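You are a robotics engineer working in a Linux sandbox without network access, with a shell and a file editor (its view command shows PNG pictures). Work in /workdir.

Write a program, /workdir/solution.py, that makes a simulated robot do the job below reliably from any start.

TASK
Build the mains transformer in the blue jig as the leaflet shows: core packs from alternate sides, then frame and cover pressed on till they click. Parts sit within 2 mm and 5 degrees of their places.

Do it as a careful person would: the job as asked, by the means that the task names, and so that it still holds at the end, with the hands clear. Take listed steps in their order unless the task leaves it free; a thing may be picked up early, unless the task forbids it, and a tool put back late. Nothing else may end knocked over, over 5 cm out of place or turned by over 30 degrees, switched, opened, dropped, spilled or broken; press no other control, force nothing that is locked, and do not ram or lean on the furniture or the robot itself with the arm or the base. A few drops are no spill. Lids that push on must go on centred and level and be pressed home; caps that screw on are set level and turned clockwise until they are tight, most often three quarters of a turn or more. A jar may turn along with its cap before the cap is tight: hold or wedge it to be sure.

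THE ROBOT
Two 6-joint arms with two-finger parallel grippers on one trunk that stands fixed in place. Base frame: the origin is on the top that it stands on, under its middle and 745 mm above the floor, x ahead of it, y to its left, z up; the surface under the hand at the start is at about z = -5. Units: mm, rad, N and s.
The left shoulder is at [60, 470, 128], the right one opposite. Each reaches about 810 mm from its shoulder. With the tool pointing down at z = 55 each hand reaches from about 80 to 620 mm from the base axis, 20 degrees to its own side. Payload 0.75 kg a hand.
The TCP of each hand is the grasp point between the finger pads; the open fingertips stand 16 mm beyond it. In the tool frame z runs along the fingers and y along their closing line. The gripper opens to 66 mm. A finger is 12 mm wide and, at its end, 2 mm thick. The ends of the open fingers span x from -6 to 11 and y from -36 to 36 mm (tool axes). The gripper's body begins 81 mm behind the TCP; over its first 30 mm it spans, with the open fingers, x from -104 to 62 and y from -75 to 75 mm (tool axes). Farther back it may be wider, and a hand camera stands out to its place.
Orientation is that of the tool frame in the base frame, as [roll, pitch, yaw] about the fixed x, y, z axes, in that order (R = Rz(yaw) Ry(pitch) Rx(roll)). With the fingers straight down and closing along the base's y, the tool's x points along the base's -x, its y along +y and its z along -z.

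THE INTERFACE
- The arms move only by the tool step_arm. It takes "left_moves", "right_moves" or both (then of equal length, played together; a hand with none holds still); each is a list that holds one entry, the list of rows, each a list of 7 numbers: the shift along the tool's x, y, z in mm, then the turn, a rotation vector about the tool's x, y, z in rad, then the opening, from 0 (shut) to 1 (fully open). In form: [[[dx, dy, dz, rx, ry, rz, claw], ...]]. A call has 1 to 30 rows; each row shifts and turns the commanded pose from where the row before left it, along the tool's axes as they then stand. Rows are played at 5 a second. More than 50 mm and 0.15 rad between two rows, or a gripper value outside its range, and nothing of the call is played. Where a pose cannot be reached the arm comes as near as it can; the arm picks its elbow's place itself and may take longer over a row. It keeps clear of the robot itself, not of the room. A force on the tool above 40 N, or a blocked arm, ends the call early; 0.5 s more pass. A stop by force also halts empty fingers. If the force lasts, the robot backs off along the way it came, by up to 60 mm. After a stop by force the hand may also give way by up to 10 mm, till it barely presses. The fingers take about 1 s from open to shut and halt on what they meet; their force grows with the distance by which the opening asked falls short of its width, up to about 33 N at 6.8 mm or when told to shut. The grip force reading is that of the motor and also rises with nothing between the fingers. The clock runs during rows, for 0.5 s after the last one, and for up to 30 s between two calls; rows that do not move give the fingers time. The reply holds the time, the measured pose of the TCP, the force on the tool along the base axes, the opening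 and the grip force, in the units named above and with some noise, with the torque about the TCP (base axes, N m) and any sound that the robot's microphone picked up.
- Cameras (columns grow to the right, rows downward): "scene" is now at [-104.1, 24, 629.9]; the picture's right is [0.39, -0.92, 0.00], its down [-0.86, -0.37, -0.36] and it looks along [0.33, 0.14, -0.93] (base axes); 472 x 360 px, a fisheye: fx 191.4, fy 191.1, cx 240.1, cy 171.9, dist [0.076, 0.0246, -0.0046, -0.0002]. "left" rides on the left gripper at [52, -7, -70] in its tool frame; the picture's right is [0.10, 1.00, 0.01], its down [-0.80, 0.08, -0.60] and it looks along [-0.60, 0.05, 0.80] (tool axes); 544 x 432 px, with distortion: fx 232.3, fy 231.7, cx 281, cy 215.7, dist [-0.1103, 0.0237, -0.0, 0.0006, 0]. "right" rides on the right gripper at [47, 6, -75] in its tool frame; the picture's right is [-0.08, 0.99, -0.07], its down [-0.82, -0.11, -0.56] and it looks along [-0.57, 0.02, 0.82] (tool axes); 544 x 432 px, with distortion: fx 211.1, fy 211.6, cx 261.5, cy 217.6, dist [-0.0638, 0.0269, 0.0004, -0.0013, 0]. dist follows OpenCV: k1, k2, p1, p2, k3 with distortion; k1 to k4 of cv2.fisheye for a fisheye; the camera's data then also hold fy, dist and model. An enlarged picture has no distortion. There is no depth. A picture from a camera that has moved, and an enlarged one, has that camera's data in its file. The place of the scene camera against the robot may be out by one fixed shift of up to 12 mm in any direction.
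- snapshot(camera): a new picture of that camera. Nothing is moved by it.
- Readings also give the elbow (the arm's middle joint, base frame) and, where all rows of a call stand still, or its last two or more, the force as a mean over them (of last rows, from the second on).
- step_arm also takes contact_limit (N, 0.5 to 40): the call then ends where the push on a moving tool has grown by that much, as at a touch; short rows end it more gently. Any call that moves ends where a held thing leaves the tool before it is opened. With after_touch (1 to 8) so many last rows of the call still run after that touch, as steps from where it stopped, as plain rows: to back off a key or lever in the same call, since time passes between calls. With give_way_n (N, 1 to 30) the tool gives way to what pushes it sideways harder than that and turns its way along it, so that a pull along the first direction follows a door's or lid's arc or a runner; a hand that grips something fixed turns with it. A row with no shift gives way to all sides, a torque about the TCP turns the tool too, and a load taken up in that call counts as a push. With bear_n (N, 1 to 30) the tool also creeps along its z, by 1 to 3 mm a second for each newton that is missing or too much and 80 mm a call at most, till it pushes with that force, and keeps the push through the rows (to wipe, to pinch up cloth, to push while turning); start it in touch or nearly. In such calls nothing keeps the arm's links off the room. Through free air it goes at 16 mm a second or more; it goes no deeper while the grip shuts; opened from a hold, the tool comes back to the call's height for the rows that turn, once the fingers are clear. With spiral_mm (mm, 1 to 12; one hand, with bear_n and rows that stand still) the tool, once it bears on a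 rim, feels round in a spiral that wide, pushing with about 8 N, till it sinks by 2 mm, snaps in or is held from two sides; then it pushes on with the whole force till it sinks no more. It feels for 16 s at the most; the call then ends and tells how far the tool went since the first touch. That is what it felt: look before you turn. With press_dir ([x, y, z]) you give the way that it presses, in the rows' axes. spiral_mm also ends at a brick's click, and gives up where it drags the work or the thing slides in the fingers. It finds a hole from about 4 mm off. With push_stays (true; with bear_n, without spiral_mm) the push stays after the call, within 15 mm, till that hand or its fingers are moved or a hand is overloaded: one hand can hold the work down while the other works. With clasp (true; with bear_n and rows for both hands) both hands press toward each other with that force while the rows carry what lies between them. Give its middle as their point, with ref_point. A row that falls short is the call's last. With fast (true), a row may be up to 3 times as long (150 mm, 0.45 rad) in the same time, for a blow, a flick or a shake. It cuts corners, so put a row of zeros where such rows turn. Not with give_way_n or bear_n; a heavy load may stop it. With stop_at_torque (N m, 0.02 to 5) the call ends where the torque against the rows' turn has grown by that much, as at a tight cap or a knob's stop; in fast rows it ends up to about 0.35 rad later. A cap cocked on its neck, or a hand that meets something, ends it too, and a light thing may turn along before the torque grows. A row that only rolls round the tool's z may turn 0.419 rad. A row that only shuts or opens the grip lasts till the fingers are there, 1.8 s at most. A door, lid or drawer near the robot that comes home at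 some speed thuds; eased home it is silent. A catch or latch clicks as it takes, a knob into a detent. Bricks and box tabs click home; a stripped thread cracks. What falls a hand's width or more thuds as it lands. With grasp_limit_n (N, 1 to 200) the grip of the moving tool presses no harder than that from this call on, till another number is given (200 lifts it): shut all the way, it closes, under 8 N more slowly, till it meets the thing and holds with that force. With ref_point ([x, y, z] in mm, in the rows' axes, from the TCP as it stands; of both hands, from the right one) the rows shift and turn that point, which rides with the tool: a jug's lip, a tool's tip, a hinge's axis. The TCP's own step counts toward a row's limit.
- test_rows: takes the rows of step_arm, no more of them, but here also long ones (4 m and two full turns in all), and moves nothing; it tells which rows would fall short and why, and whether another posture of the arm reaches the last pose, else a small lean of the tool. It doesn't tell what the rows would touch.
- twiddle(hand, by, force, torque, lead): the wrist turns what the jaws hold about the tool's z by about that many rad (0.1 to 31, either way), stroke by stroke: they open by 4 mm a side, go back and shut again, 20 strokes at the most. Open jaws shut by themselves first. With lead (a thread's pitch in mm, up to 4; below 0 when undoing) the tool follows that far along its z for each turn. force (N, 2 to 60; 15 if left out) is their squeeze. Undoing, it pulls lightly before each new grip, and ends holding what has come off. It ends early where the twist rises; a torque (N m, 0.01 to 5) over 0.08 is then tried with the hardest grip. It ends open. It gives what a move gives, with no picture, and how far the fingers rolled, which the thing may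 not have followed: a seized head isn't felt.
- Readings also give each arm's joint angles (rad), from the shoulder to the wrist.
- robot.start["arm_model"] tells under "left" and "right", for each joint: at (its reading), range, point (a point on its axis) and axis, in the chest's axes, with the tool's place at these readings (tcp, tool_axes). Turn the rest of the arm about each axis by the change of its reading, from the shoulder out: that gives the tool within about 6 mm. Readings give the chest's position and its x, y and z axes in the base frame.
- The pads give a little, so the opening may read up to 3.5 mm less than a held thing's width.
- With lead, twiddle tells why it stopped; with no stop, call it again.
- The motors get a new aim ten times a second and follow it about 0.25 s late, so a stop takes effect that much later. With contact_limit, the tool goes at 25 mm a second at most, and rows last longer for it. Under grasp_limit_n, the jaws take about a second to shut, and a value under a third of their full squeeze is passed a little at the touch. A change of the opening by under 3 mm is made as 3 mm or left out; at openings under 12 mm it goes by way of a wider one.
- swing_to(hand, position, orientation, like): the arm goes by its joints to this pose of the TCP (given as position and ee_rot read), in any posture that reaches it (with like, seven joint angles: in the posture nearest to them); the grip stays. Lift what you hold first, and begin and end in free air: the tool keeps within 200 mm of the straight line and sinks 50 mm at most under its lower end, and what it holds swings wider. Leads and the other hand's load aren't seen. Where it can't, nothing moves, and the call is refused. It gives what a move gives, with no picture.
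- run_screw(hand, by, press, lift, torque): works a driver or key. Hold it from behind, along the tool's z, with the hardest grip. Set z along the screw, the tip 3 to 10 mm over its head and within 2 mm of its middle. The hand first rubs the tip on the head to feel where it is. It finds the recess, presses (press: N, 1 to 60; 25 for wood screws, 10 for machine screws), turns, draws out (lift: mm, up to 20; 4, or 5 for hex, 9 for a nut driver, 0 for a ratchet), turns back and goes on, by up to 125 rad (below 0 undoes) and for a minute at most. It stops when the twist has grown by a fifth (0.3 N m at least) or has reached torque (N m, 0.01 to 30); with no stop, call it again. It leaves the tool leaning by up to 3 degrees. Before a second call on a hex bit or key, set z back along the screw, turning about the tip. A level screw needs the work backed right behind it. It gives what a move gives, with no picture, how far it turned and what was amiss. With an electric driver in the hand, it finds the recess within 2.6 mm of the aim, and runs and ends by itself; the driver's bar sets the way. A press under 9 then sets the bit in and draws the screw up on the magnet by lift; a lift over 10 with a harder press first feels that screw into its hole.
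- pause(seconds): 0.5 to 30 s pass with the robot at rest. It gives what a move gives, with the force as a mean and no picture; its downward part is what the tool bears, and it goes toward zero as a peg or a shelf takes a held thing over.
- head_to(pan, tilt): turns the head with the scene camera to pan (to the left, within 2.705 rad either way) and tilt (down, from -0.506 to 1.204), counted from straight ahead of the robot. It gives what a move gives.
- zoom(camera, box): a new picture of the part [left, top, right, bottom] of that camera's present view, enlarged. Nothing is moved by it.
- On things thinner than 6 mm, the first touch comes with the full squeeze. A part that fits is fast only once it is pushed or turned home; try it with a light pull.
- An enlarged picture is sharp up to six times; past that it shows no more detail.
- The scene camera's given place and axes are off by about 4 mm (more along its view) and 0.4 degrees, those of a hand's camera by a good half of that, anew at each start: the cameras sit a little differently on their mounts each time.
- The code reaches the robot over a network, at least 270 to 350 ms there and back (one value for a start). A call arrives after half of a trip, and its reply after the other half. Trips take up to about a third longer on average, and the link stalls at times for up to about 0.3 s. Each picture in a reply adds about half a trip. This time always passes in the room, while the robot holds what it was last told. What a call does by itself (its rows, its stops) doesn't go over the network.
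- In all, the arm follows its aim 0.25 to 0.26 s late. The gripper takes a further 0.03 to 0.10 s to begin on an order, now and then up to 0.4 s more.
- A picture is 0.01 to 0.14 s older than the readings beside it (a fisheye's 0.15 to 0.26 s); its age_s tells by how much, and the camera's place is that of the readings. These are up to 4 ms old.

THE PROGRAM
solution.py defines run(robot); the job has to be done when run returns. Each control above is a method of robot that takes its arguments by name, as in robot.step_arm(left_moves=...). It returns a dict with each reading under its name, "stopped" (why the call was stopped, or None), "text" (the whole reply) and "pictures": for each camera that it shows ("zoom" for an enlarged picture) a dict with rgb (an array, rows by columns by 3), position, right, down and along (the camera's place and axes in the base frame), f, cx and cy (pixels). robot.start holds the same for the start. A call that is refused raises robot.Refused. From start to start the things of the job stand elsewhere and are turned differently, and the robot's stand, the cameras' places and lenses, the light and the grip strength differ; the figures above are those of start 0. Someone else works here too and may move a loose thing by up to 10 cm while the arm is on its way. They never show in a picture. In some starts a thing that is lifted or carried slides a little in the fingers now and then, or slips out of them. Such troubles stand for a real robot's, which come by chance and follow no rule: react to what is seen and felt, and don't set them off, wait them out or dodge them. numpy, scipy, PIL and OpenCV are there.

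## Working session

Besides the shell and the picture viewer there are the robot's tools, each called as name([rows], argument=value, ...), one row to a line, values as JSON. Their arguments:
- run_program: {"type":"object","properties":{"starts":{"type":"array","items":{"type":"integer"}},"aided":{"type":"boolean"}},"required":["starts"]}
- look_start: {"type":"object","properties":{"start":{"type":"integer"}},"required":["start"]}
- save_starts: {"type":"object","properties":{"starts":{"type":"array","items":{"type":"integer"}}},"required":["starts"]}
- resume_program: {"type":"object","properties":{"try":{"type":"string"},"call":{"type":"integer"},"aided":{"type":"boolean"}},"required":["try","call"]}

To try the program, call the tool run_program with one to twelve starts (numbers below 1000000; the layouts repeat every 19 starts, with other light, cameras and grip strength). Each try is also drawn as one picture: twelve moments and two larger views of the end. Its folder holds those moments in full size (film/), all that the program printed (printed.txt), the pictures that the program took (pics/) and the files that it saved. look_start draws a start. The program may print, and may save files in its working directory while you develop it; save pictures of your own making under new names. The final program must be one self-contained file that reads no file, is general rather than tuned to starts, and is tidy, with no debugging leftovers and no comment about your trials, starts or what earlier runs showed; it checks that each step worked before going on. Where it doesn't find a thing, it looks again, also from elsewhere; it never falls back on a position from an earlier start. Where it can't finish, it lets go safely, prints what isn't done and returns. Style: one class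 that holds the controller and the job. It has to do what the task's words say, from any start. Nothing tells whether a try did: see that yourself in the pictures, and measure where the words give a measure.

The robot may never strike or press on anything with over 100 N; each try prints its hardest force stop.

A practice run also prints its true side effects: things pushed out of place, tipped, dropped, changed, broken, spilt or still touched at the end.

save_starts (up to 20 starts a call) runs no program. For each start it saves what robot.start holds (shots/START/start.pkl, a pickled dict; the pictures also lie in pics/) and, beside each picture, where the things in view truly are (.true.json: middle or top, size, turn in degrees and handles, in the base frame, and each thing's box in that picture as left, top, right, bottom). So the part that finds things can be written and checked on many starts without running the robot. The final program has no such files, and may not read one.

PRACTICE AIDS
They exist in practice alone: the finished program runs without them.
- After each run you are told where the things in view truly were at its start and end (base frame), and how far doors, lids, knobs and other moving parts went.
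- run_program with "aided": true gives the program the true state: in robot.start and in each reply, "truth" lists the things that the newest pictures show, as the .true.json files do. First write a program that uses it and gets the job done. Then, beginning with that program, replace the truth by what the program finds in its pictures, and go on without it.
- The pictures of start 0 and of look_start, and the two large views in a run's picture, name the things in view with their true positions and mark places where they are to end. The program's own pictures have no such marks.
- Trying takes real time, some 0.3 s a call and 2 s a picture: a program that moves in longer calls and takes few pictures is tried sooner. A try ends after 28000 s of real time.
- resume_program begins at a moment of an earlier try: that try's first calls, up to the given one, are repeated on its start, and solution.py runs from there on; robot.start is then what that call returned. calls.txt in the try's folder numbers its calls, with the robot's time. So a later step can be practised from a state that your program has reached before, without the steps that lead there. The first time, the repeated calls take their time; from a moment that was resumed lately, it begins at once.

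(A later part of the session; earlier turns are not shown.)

```bash
cd /workdir && ls && wc -l src/*.py solution.py && cat dev/x9.py && cat make.py exp.py
```

```text
dev
ed.py
exp.py
lg.py
make.py
mont.py
old
pics
resume.txt
runs
shots
show.py
solution.py
src
start0
sumr.py
zm.py
   102 src/a_geom.py
   313 src/b_shapes.py
   211 src/c_vision.py
    78 src/d_arm.py
   211 src/e_search.py
   335 src/f_motion.py
   362 src/g_look.py
   702 src/h_job.py
  2342 solution.py
  4656 total
def run(robot):
    """leaves one I pack out, to try the examination and the rebuilding"""
    seed = int(abs(robot.start['pictures']['scene']['rgb'][:40].sum())) if robot.start['time'] < 1 else 0
    robot = DBG.wrap(robot, globals())
    skip = {int(np.random.default_rng(seed).choice([2, 4, 6]))} if seed else set()
    DBG.say('SKIP', skip)
    class Skipper(TransformerBuilder):
        def advance(self):
            if self.checked in skip:
                self.built.append(Body(I_PACK, self.site(STEPS[skip.pop()]), self.scale)); self.checked += 1
                del self.loose[self.parts(I_PACK)[-1][0]]
                return True
            return super().advance()
    Skipper(robot).build()
import glob,sys,re
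parts=[open(f).read().strip('\n') for f in sorted(glob.glob('/workdir/src/[a-z]_*.py'))]
s=''
for p in parts: s+=('' if not s else '\n\n' if p.startswith(' ') else '\n\n\n')+p
s+='\n'
if 'final' in sys.argv: s=''.join(l for l in s.splitlines(True) if not l.rstrip().endswith('# dbg'))
else: s=s.replace('import itertools\n','import itertools\nimport sys; sys.path.insert(0, "/workdir/dev"); import dbg as DBG\n',1)
compile(s,'solution.py','exec'); open('/workdir/solution.py','w').write(s); print(len(s.splitlines()),'lines')
"""exp.py file : solution.py = sources + experiment"""
import sys,subprocess
subprocess.run(['python','/workdir/make.py'])
open('/workdir/solution.py','a').write('\n\n'+open(sys.argv[1]).read())
```

```bash
cd /workdir && cat src/h_job.py
```

```text
    # ---- choosing a grasp

    def grips(self, shape):
        """Costs and tool poses, in the part's frame, of the ways to hold it in the jig."""
        for (yaw, dear), (x, z, off), pitch in itertools.product(*GRIPS[shape.name], PITCHES):
            yield dear + off, tips_at(flat(x * self.scale, 0, z * self.scale, yaw * DEG), pitch)

    def any_grips(self, shape):
        """The same for all the ways in which a part can be carried."""
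        for k, side, (rank, z), pitch in itertools.product(
                range(4), (0, -1, 1), enumerate(HEIGHTS[shape.name]), np.arange(-31, 32) * 0.1):
            aside = side * OFF_CENTRE[shape.name][k % 2]
            if aside or not side:
                spot = turn(z=k * 90 * DEG) @ shift(aside * self.scale, 0, z * self.scale)
                unusual = all((k * 90 - yaw) % 180 for yaw, _ in GRIPS[shape.name][0])
                yield 0.7 * unusual + 0.8 * abs(side) + 0.3 * rank, tips_at(spot, pitch)

    def width(self, shape, grip):
        return WIDTHS[shape.name][np.abs(grip[:2, 1]).argmax()] * self.scale

    def site(self, step):
        """A part's place on the jig; the later parts follow the coil's play in its pocket.

        An I pack, which is free to the sides, goes halfway between the coil and the jig there.
        """
        place = frame(step.pose[:3, :3], step.pose[:3, 3] * self.scale)
        if step.shape is COIL:
            return place
        coil = self.built[0].pose
        x, y = np.clip(apply(coil, (0, 0, 45))[:2], -0.7, 0.7)
        return flat(x, y / 2 if step.shape is I_PACK else y, 0, yaw_of(coil)) @ place

    def entry(self, step):
        return self.site(step) @ frame(at=np.multiply(ENTRY[step.shape.name], self.scale))

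    def arrival(self, step):
        return self.entry(step) @ shift(*ARRIVAL[step.shape.name])

    def strain(self, *tools):
        """How awkward these tool poses are; infinite if one of them cannot be taken."""
        room, lean = np.inf, lean_of(tools[0])
        for tool in tools:
            room = min(room, self.room_at(tool)) if lean < MOST_LEAN else 0
            if room < 3:
                return np.inf
        q = self.joints_for(tools[0])
        return (2 * max(0, abs(q[5]) - 2.6) + 2 * max(0, 1.0 - q[2]) + 0.5 * lean + 1.5 * lean ** 2
                + 0.04 * max(0, 20 - room) + 0.1 * max(0, 10 - room))

    def pick_cost(self, part, grip, index=None):
        """How awkward it is to take a part with this grip, between its neighbours."""
        pick, width = part.pose @ grip, self.width(part.shape, grip)
        hover, opening = pick @ shift(z=-HOVER), min(FULL_OPENING, width + 14)
        cost = self.strain(pick, hover)
        if cost == np.inf:
            return cost
        spare = min(leeway([self.joints_for(pick)], opening),
                    leeway([self.joints_for(hover)], FULL_OPENING))
        cost += 0.3 * max(0, 8 - spare) if spare > -1 else np.inf
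        points = apply(pick, swept(round(width), round(opening)))
        raised = corners(part)[:, 2].min() > self.table() + REST / 2
        room = min(points[:, 2].min() + 3 - self.table(), *(
            clearance(body, points).min()
            for k, body in enumerate([*self.loose, *self.assembly(), self.jig, *self.fixtures])
            if k != index and not (raised and is_rest(body.shape))))
        return cost + 0.4 * max(0, 5 - room) + 5 * (room < 0.7)

    def each_arm(self):
        """Lets each arm be the working one in turn, for planning; gives the cost of the change."""
        working = self.arm
        for self.arm in self.arms:
            yield 0.2 * (self.arm is not working)
        self.arm = working

    def plans(self, step, parts):
        """The ways to take one of these loose parts straight to its place."""
        poses = [self.jig.pose @ pose(step) for pose in (self.site, self.entry, self.arrival)]
        poses.append(shift(z=25) @ poses[-1])
        turned = [(index, rocked(part, (0, 0, angle))) for index, part in parts
                  for angle in (0, np.pi)[:1 if part.shape is E_PACK else 2]
                  if up_of(part)[2] > 0 and not leans(part)]
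        plans = []
        for change in self.each_arm():
            for cost, grip in self.grips(step.shape):
                cost += change + self.strain(*(pose @ grip for pose in poses))
                plans += [Plan(cost + self.pick_cost(part, grip, k), self.arm, k, part, grip)
                          for k, part in turned if cost < np.inf]
        return cheapest(plans)

    def relays(self, step, parts):
        """The ways to take one of these parts and set it down where it lies better."""
        holds = []
        for change in self.each_arm():
            holds += [Plan(cost + change + self.pick_cost(part, grip, k), self.arm, k, part, grip)
                      for cost, grip in self.any_grips(step.shape) for k, part in parts]
        return self.with_berths(step, cheapest(holds))

    def clear_spots(self, part):
        """Spots on the table that have been seen empty, first those between a part and the jig."""
        near = 0.7 * self.jig.pose[:3, 3] + 0.3 * middle(part)
        return sorted((spot for spot in self.free_spots if all(
            clearance(body, spot + (0, 0, 5)) > 55 for body in self.things() + self.fixtures)),
            key=lambda spot: norm(spot - near))

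    def onward(self, step, berth):
        """What it costs to go on with a part from where it has been set down."""
        if up_of(berth)[2] > 0:
            return min((plan.cost for plan in self.plans(step, [(None, berth)])), default=np.inf)
        righting = [cost + self.pick_cost(berth, grip) + 2 * lean_of(grip) ** 2
                    for _ in self.each_arm() for cost, grip in self.any_grips(step.shape)
                    if abs(lean_of(grip) - 0.8) < 0.05]
        return 3 * tilt_of(berth.pose) + min(12, *righting)

    def berths(self, step, holds, face):
        """Adds to ways of holding a part where to set it down on this face."""
        fitting = sorted((hold for hold in holds if lean_of(face @ hold.grip) < MOST_LEAN),
                         key=lambda hold: hold.cost + 2 * lean_of(face @ hold.grip) ** 2)[:12]
        plans = []
        for spot in self.clear_spots(fitting[0].part)[:16] if fitting else []:
            for yaw in np.arange(0, 360, 45) * DEG:
                berth = set_on(Body(step.shape, turn(z=yaw) @ face, self.scale), spot)
                ways = cheapest([
                    hold._replace(cost=hold.cost + self.pick_cost(berth, hold.grip), berth=berth)
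                    for _ in self.each_arm() for hold in fitting if hold.arm is self.arm])
                plans += cheapest(way._replace(cost=way.cost + 2 + self.onward(step, berth))
                                  for way in ways[:1])
            if len(plans) > 8:
                break
        return plans

    def with_berths(self, step, holds):
        return cheapest(plan for face in FACES for plan in self.berths(step, holds, face))

    # ---- taking a part

    def inspect(self, index):
        """Measures a loose part and its neighbours from above; False if it isn't there."""
        tilt = 0.003 + 0.08 * leans(self.loose[index])
        self.forget(PART_SLOTS, (7, 7, 6, tilt, tilt, 0.04))
        near = [k for k, b in enumerate(self.loose)
                if k != index and overlap(b, self.loose[index], 25) and not is_rest(b.shape)]
        part = self.locate(self.loose[index], PART_SLOTS, [self.loose[k] for k in near])
        if (part is None or corners(part)[:, 2].min() < self.table() - 8
                or any(collides(part, other) for other in self.assembly())):
            return False
        self.loose[index] = part
        for k in near:
            other = self.loose[k]
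            found = self.match(self.view, other, spread(5, 2.5, 0.005, 0.04))
            if found.support > 0.7:
                self.loose[k] = found.body
        if part.shape.name in ("coil", "I pack", "cover"):
            self.loose[index] = self.which_way(part, spread(1.5, 1, tilt, 0.01))
        return True

    def which_way(self, part, doubt):
        """Tells a part's pose from another in which it looks much the same."""
        rolled = rocked(part, np.pi / 2 * part.pose[:3, 1])
        other = rolled if part.shape is I_PACK else upended(part)
        swapped = ends_swapped(self.view, part, self.in_the_way(part))
        if swapped is None:
            as_is, turned = (self.match(self.view, body, doubt) for body in (part, other))
            other, swapped = turned.body, turned.support > as_is.support + 0.05
        return other if swapped else part

    def grasp(self, index, grip):
        """Takes a part that has just been measured from above; False if it has gone.

        A grasp that fails is not tried again in the same way.
        """
        part = self.loose[index]
        width = self.width(part.shape, grip)
        clear = TIP[2] + 6 - apply(inv(part.pose @ grip), corners(part))[:, 2].min()
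        self.arm.refused.append(self.joints_for(part.pose @ grip))
        self.set_claw(width + 14)
        self.glide(part.pose @ grip @ shift(z=-clear - 2), 6.0)
        part = self.locate(part, PART_SLOTS)
        if part is None:
            return False
        self.loose[index], pick = part, part.pose @ grip
        self.settle(pick @ shift(z=-clear), 1.5, 3.0)
        self.glide(pick, 2.5)
        around = self.settle(pick, 1.0, 0.8) < 3
        relative = inv(self.tool()) @ part.pose
        if around:
            self.set_claw(0)
        DBG.say('closed', self.opening(), width, self.reading[self.arm.hand + '_grip_force'], self.miss(pick)[:3])  # dbg
        if not around or abs(self.opening() + 1 - width) > 4:
            raise RuntimeError(f"the fingers did not close on the {part.shape.name}")
        del self.loose[index], self.arm.refused[-1]
        self.grip = grip
        self.held = placed(part, nudged(inv(grip), gap(inv(grip), relative) * (1, 0, 1, 0, 1, 0)))
        if part.shape is E_PACK and overlap(part, self.assembly()[0]):
            self.glide(part.pose @ shift(-33 * self.scale, 0, 2) @ grip)
        self.rise(18)
        return True

    def holding(self):
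        return self.held and abs(self.opening() + 1 - self.width(self.held.shape, self.grip)) < 5

    def check_held(self, play=0.2):
        """Measures how the part sits in the fingers, where it may have slid down or turned."""
        self.steady()
        self.held = self.held._replace(scale=self.scale)
        part, tool = self.in_hand(), self.tool()
        if not self.holding():
            raise RuntimeError(f"the {part.shape.name} slipped out of the fingers")
        view, others = self.hand_view(corners(part), 12), self.in_the_way(part)
        shown, whole = (len(outline(view, part, hiding)[0]) for hiding in (others, others[:1]))
        covered, axes, fits = shown < max(0.7 * whole, 40), np.eye(7), []
        axes[:6, :6] = np.kron(np.eye(2), tool[:3, :3])
        for aside, pitch in ((play, 0.025), (4, 0.18)):
            doubt = np.diag(np.square([aside, play / 2, aside, 0.01, pitch, 0.01, 0]))
            found = self.match(view, part, axes @ doubt @ axes.T + spread(0, 3, 0, 0), tool[:3, 1])
            fits.append(found._replace(support=found.support - 0.06 * len(fits)))
            if covered or found.support > 0.8:
                break
        found = max(fits, key=lambda found: found.support)
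        grip = inv(found.body.pose) @ tool
        slid = gap(self.grip @ frame(at=TIP), grip @ frame(at=TIP))
        credible = found.support > (0.7 if covered else 0.5) and norm(slid[:3]) < 14
        if credible:
            self.held = placed(part, inv(grip))
        if not covered and (not credible or norm(slid[3:]) > 0.25):
            self.chances = 0
            raise RuntimeError(f"the {part.shape.name} has shifted in the fingers")

    def obstructs(self, part):
        """Whether a loose part lies on the jig or on another part."""
        return overlap(part, self.jig, -5) or any(
            overlap(part, other, -5) and middle(part)[2] > middle(other)[2] + 3
            for other in self.loose if not is_rest(other.shape))

    def fetch(self, step):
        """Tries to get a part for this step into a hand."""
        if not self.parts(step.shape):
            self.look_for(step.shape, self.first_seen.get(step.shape.name, self.jig.pose[:3, 3]))
        parts = self.parts(step.shape)
        if not parts:
            raise LookupError(f"no {step.shape.name} can be found")
        parts = [(index, part) for index, part in parts if self.obstructs(part)] or parts
        parts += [(index, upended(part)) for index, part in parts
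                  if is_pack(part.shape) and up_of(part)[2] < 1]
        plans = self.plans(step, parts) if self.checked < self.faulty else []
        if not plans or plans[0].cost > 4:
            plans = cheapest(plans + self.relays(step, parts))
        if not plans:
            self.distrust(parts[0][0])
            raise RuntimeError(f"no hand can take the {step.shape.name}")
        cost, arm, index, part, grip, berth = plans[0]
        DBG.say('plan', cost, arm.hand, part.pose[:3, 3], grip[:3, 0], len(plans), berth and berth.pose[:3, 3])  # dbg
        self.loose[index] = part
        self.use(arm)
        self.set_claw(FULL_OPENING)
        self.travel(part.pose @ grip @ shift(z=-HOVER))
        before, there = self.pick_cost(part, grip, index), self.inspect(index)
        if there and (self.pick_cost(self.loose[index], grip, index) > before + 1.5
                      or norm(gap(part.pose, self.loose[index].pose)[3:]) > 0.5):
            return
        if there and self.grasp(index, grip):
            self.chances = 0 if berth else 2
            self.check_held(0.8)
        else:
            self.rise(50)
            self.distrust(index)

    def distrust(self, index):
        """Looks anew for a part that doesn't seem to be where it was seen."""
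        self.phantoms.append(self.loose.pop(index))
        self.look_for(self.phantoms[-1].shape, middle(self.phantoms[-1]))

    def release(self):
        """Opens the fingers where the hand stands, without strain in the arm."""
        self.held = None
        self.play([self.joints()])
        self.set_claw(self.opening() + 14)

    def set_down(self, berth):
        """Lowers the held part onto the table."""
        self.lower(inv(self.jig.pose) @ shift(z=-10) @ berth.pose, 0.6)
        part = levelled(self.in_hand())
        self.loose.append(set_on(part, (*middle(part)[:2], self.table())))
        self.release()
        self.rise(40)

    def lay_aside(self, step):
        """Sets the held part down where it can be taken afresh."""
        hold = Plan(0, self.arm, None, self.in_hand(), inv(self.held.pose))
        plans = self.with_berths(step, [hold])
        if not plans:
            raise LookupError(f"there is no place to set the {step.shape.name} down")
        DBG.say('berth', plans[0].cost, middle(plans[0].berth), up_of(plans[0].berth))  # dbg
< truncated lines 293-365 >
            if short < 0.6:
                return True
            if force:
                self.trim(self.aim(place @ shift(min(1 - short, 0))), 0.4, 1,
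                          force * ahead - (0, 0, 0.3))
            else:
                self.glide(self.aim(place @ shift(min(8 - short, 0), 0, 0.5)), 2.0)
            gained = short + self.off(place)[0]
            force = 0.0 if gained > (2 if force else 4) else 1.2 * force + 0.2
        return False

    def press(self):
        """Presses down harder and harder until it clicks."""
        q = self.joints()
        for force in np.arange(4, 40, 2.0):
            if self.clicked or self.load() > 33:
                break
            self.play([q] * 2, (0, 0, -force))
            DBG.say('press', force, self.reading[self.arm.hand + '_force'], gap(forward(self.arm.shoulder, q), self.read()) * DBG.U)  # dbg
        self.play([self.joints()] * 2)

    def insert(self, step):
        """Brings the held part from its entry to its place; tells whether it got there."""
        place = self.site(step)
        if step.shape.name in CLICKING:
            if self.lower(place, 6, 2.5):
                self.press()
            return self.clicked
        if step.shape is E_PACK and not self.thread(step):
            return False
        for _ in range(3):
            arrived = self.slide(place) if is_pack(step.shape) else self.lower(place, 6)
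            if arrived:
                self.settle(self.aim(place), 0.7, 1.0, (0, 0, -0.3), 6)
            self.watch()
            DBG.say('seen', self.off(place) * DBG.U)  # dbg
            off = np.abs(self.off(place)[:3]).max()
            if off < 1.2 or not arrived:
                break
        return off < 2.5

    def put(self, step):
        """Puts the held part in its place on the jig."""
        self.clicked, self.chances = False, self.chances - 1
        self.travel(self.aim(self.arrival(step)))
        self.watch()
        self.settle(self.aim(self.entry(step)), 2, 2)
        self.watch()
        self.settle(self.aim(self.entry(step)), 0.5, 1.2)
        self.way_out = self.aim(self.entry(step))
        self.unsure = True
        if not self.insert(step):
            raise RuntimeError(f"the {step.shape.name} would not go home")
        self.leave_in_jig()

    def leave_in_jig(self):
        self.built.append(moved(self.in_hand(), inv(self.jig.pose)))
        self.way_out, self.clicked = None, False
        self.release()
        self.rise(22)

    # ---- checking the work

    def measure(self, k):
        """Measures where a part sits on the jig; gives how far that is from its place."""
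        part = self.assembly()[k]
        view = self.hand_view(corners(part), 14)
        tries = [(spread(1, 0.6, 0.008, 0.03), 0.6)]
        if len(outline(view, part, self.in_the_way(part))[0]) > 50:
            tries.append((spread(5, 2, 0.03, 0.1), 0.75))
        for doubt, least in tries:
            found = self.match(view, part, doubt)
            if found.support > least:
                self.built[k] = moved(found.body, inv(self.jig.pose))
                DBG.say('RESULT', k, part.shape.name, gap(frame(), inv(self.site(STEPS[k])) @ self.built[k].pose) * DBG.U)  # dbg
                return gap(frame(), inv(self.site(STEPS[k])) @ self.built[k].pose)
        return np.full(6, np.inf)

    def sits(self, k, leniency=1):
        return (np.abs(self.measure(k)) < np.multiply(TOLERANCE, leniency)).all()

    def review(self):
        """Makes sure that the coil still stands in its pocket."""
        poses = self.viewpoints(self.jig.pose[:3, 3], (130,), 20)
        for q in sorted(poses, key=lambda q: norm(q - self.joints()))[:13:6]:
            self.travel(q)
            self.watch()
            if self.sits(0, 1.5):
                return
        if poses:
            raise LookupError("the coil no longer stands in its pocket")

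    def pinch(self, spot, opening=0.0):
        """Closes the fingers on the core at a spot of the jig, which squares what they meet.

        Gives the width that they felt.
        """
        plans = []
        for change in self.each_arm():
            for yaw, pitch in itertools.product((0, np.pi), PITCHES):
                grip = tips_at(spot @ turn(z=yaw), pitch)
                cost = self.strain(self.jig.pose @ grip, shift(z=40) @ self.jig.pose @ grip)
                turning = norm(self.joints_for(self.jig.pose @ grip) - self.joints())
                plans.append(Plan(cost + change + 0.02 * turning, self.arm, None, None, grip))
        if not cheapest(plans):
            return 0.0
        plan = cheapest(plans)[0]
        self.use(plan.arm)
        self.set_claw(FULL_OPENING)
        above = max(corners(part)[:, 2].max() for part in self.built[1:]) - spot[2, 3]
        self.travel(shift(z=above + 20) @ self.jig.pose @ plan.grip)
        self.watch()
        self.settle(shift(z=above + 7) @ self.jig.pose @ plan.grip, 1.5, 3)
        self.settle(self.jig.pose @ plan.grip, 0.7, 1.2)
        if norm(self.miss(self.jig.pose @ plan.grip)[:3]) < 3.5:
            self.set_claw(opening)
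        DBG.say('pinched', self.opening() / self.scale, self.miss(self.jig.pose @ plan.grip)[:3])  # dbg
        width = (self.opening() + 1) / self.scale
        self.release()
        self.rise(above + 20)
        self.watch()
        return width

    def close_layer(self, k, tight=True):
        """Pushes the I pack of this step up to its E pack; tells whether both were felt.

        Packs that are squeezed tight may spring apart, so a hair's gap is better.
        """
        spot = self.site(STEPS[k]) @ flat(18.3 * self.scale, 0, 2.5, np.pi / 2)
        return abs(self.pinch(spot, 0 if tight else 45 * self.scale + 0.8) - 45) < 1.5 and tight

    def square(self, k):
        """Squares the layer that this I pack completes; tells whether it sits well."""
        felt = False
        for left in range(4, -1, -1):
            self.measure(0)
            e_off, i_off = self.measure(k - 1), self.measure(k)
            seen = np.inf not in (e_off[0], i_off[0])
            if left and (min(e_off[0], i_off[0]) < -0.8 if seen else not felt):
                felt = self.close_layer(k, tight=not seen)
                if not (felt or seen):
                    break
            elif left and 1.0 < abs(i_off[1]) < np.inf:
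                self.pinch(self.site(STEPS[k]) @ shift(4.5 * self.scale, 0, 2.5))
            else:
                break
        return (np.abs([e_off, i_off]) < TOLERANCE).all() if seen else felt

    def low_viewpoints(self, pack):
        """The ways for an arm to look nearly level at the outer side of a pack of the core."""
        plans = []
        for change in self.each_arm():
            for aside, out, up, pitch in itertools.product(
                    (0, -0.3, 0.3), (55, 80, 105, 130), (15, 30), (0.3, 0.5, 0.7)):
                grip = tips_at(turn(z=aside) @ shift(-out, 0, up), -pitch)
                eye, tool = apply(grip, self.arm.mount[:3, 3]), pack.pose @ grip
                q = self.joints_for(tool)
                if eye[2] < -0.38 * eye[0] and min(self.room([q])[0], leeway([q], FULL_OPENING)) > 9:
                    cost = self.strain(tool) + change + abs(aside) + 0.005 * out
                    plans.append(Plan(cost, self.arm, None, pack, grip))
        return cheapest(plans)

    def examine_core(self):
        """Looks from both ends whether an I pack has sprung out of a lower layer."""
        for slots in ((4,), (2, 6)):
            for plan in self.low_viewpoints(self.assembly()[slots[0]])[:1]:
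                self.use(plan.arm)
                self.set_claw(FULL_OPENING)
                self.travel(plan.part.pose @ plan.grip)
                self.locate(self.jig, JIG_SLOTS)
                core = self.assembly()
                view = self.hand_view(np.concatenate([corners(part) for part in core[1:]]), 14)
                DBG.view('core %s %s' % (slots, [round(slot_contrast(view, core[k]), 2) for k in slots]), view, core, [self.jig], plan.cost)  # dbg
                self.faulty = min([self.faulty] + [
                    k for k in slots if slot_contrast(view, core[k]) > 0.35])

    def take_back(self):
        """Counts the uppermost part of the work as a loose one again."""
        self.loose.append(moved(self.built.pop(), self.jig.pose))
        self.checked = len(self.built)

    def check(self, step):
        """Looks whether the part that has just been put sits as it should."""
        k = len(self.built) - 1
        self.watch()
        if step.shape is I_PACK:
            good = self.square(k)
        else:
            if step.shape is not COVER and k:
                self.measure(0)
            good = self.sits(k, 2 if step.shape is E_PACK else 1)
        DBG.truth('', self.jig.pose[:3, 3])  # dbg
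        if not good and step.shape.name in CLICKING:
            print(f"The {step.shape.name} has clicked, but was not seen in its place.")
        elif not good:
            self.take_back()
            raise RuntimeError(f"the {step.shape.name} does not sit in its place")
        elif k == LAST_PACK:
            self.examine_core()

    # ---- after a mishap

    def free_hand(self):
        """Gets the hand clear of the work after a mishap."""
        if self.held and self.clicked:
            self.leave_in_jig()
        way_out, self.way_out = self.way_out, None
        if self.held and not self.holding():
            self.lost, self.held = self.in_hand(), None
        if not (self.held or self.arm.claw):
            self.set_claw(self.opening() + 14)
        elif self.held and way_out is not None:
            self.glide(way_out)
        if leeway([self.joints()], self.opening()) < 3:
            self.play([self.joints_for(shift(z=35) @ self.tool() @ shift(z=-10))])
        elif self.tool()[2, 3] < self.table() + 150:
            self.rise(45 if self.arm.adrift or not self.held else 25)
        if self.arm.adrift:
            self.reset_command()

    def recover(self):
        """Looks anew at a part that has been dropped, and at what it may have fallen on."""
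        self.free_hand()
        if self.lost:
            spot = np.r_[middle(self.lost)[:2], self.table()]
            self.loose = [part for part in self.loose
                          if part.shape is not self.lost.shape or norm(middle(part) - spot) > 60]
            self.look_for(self.lost.shape, spot, LEANING)
        self.lost, self.troubled = None, False

    def stand_down(self):
        """Sets down what is still held, on a clear spot if it can, and parks the arm."""
        failures = (RuntimeError, LookupError, self.robot.Refused)
        with contextlib.suppress(*failures):
            self.free_hand()
            if self.held:
                self.lay_aside(STEPS[self.checked])
        with contextlib.suppress(*failures):
            if self.held:
                self.set_down(set_on(self.in_hand(), (*middle(self.in_hand())[:2], self.table())))
            self.park()

    # ---- the job

    def fold_arms(self):
        for self.arm in self.arms:
            q = self.joints()
            self.play(self.along([q, np.r_[q[0], PARKED[1:5], q[5]], PARKED], 27))
            self.reset_command()

    def calibrate(self):
        """Calibrates both arms on the jig, which also shows the scene camera's error."""
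        sights = 0
        for arm in self.arms:
            self.use(arm)
            sights += self.calibrate_arm()
        if not sights:
            raise RuntimeError("no hand camera has seen the jig")
        error = self.jig.pose[:3, 3] - self.scene_jig
        self.scene_fix = shift(*error[:2])
        self.fixtures[-1] = moved(self.fixtures[-1], frame(at=error))
        DBG.checkpoint(self, 'calibrated')  # dbg

    def prepare(self):
        """Looks the work over after a mishap, and clears the way down to a faulty layer."""
        if self.unsure and self.built:
            self.review()
            if self.checked == LAST_PACK + 1:
                for k in range(LAST_PACK, 0, -2):
                    if not (self.close_layer(k) or self.close_layer(k)):
                        self.faulty = k
                        break
                self.examine_core()
        self.unsure = False
        if self.checked > self.faulty and not any(
                self.obstructs(part) for _, part in self.parts(STEPS[self.checked].shape)):
            print(f"Step {self.faulty + 1} has come undone, so step {self.checked} is taken back.")
            self.take_back()
        if self.checked == self.faulty:
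            self.faulty = np.inf

    def advance(self):
        """Works on the leaflet's next step; False if that is not done yet."""
        DBG.checkpoint(self, STEPS[self.checked].shape.name)  # dbg
        if len(self.built) == self.checked and not self.held:
            self.prepare()
            self.fetch(STEPS[self.checked])
        step = STEPS[self.checked]
        if self.held and self.chances:
            DBG.checkpoint(self, 'held')  # dbg
            self.put(step)
        elif self.held:
            self.lay_aside(step)
        if len(self.built) == self.checked:
            return False
        self.check(step)
        self.checked, self.unsure = self.checked + 1, False
        return True

    def persist(self, attempt, tries=4):
        """Repeats an attempt until it is through, and sorts things out after each mishap."""
        for _ in range(tries):
            try:
                if self.troubled:
                    self.recover()
                if attempt() is not False:
                    return
            except (RuntimeError, self.robot.Refused) as mishap:
                print(f"Mishap in step {self.checked + 1}: {mishap}.")
                self.troubled = True
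                DBG.say('MISHAP', mishap); DBG.checkpoint(self, 'mishap')  # dbg
        raise LookupError("too many tries have failed")

    def build(self):
        try:
            for stage in (self.fold_arms, self.find_jig, self.find_leaflet, self.calibrate,
                          self.find_parts):
                if DBG.restore(self): break  # dbg
                self.persist(stage)
            for done in itertools.count():
                if self.checked == len(STEPS):
                    break
                if done > 3 * len(STEPS):
                    raise LookupError("the core keeps coming apart")
                self.persist(self.advance, 30)
            DBG.checkpoint(self, 'done')  # dbg
            self.persist(self.park)
            print("The transformer is built; the frame and the cover have clicked.")
        except LookupError as reason:
            self.stand_down()
            undone = ", ".join(step.shape.name for step in STEPS[self.checked:])
            print(f"Stopped, as {reason}.  Not done: {undone or 'parking the arms'}.")


def run(robot):
    robot = DBG.wrap(robot, globals())  # dbg
    TransformerBuilder(robot).build()
```

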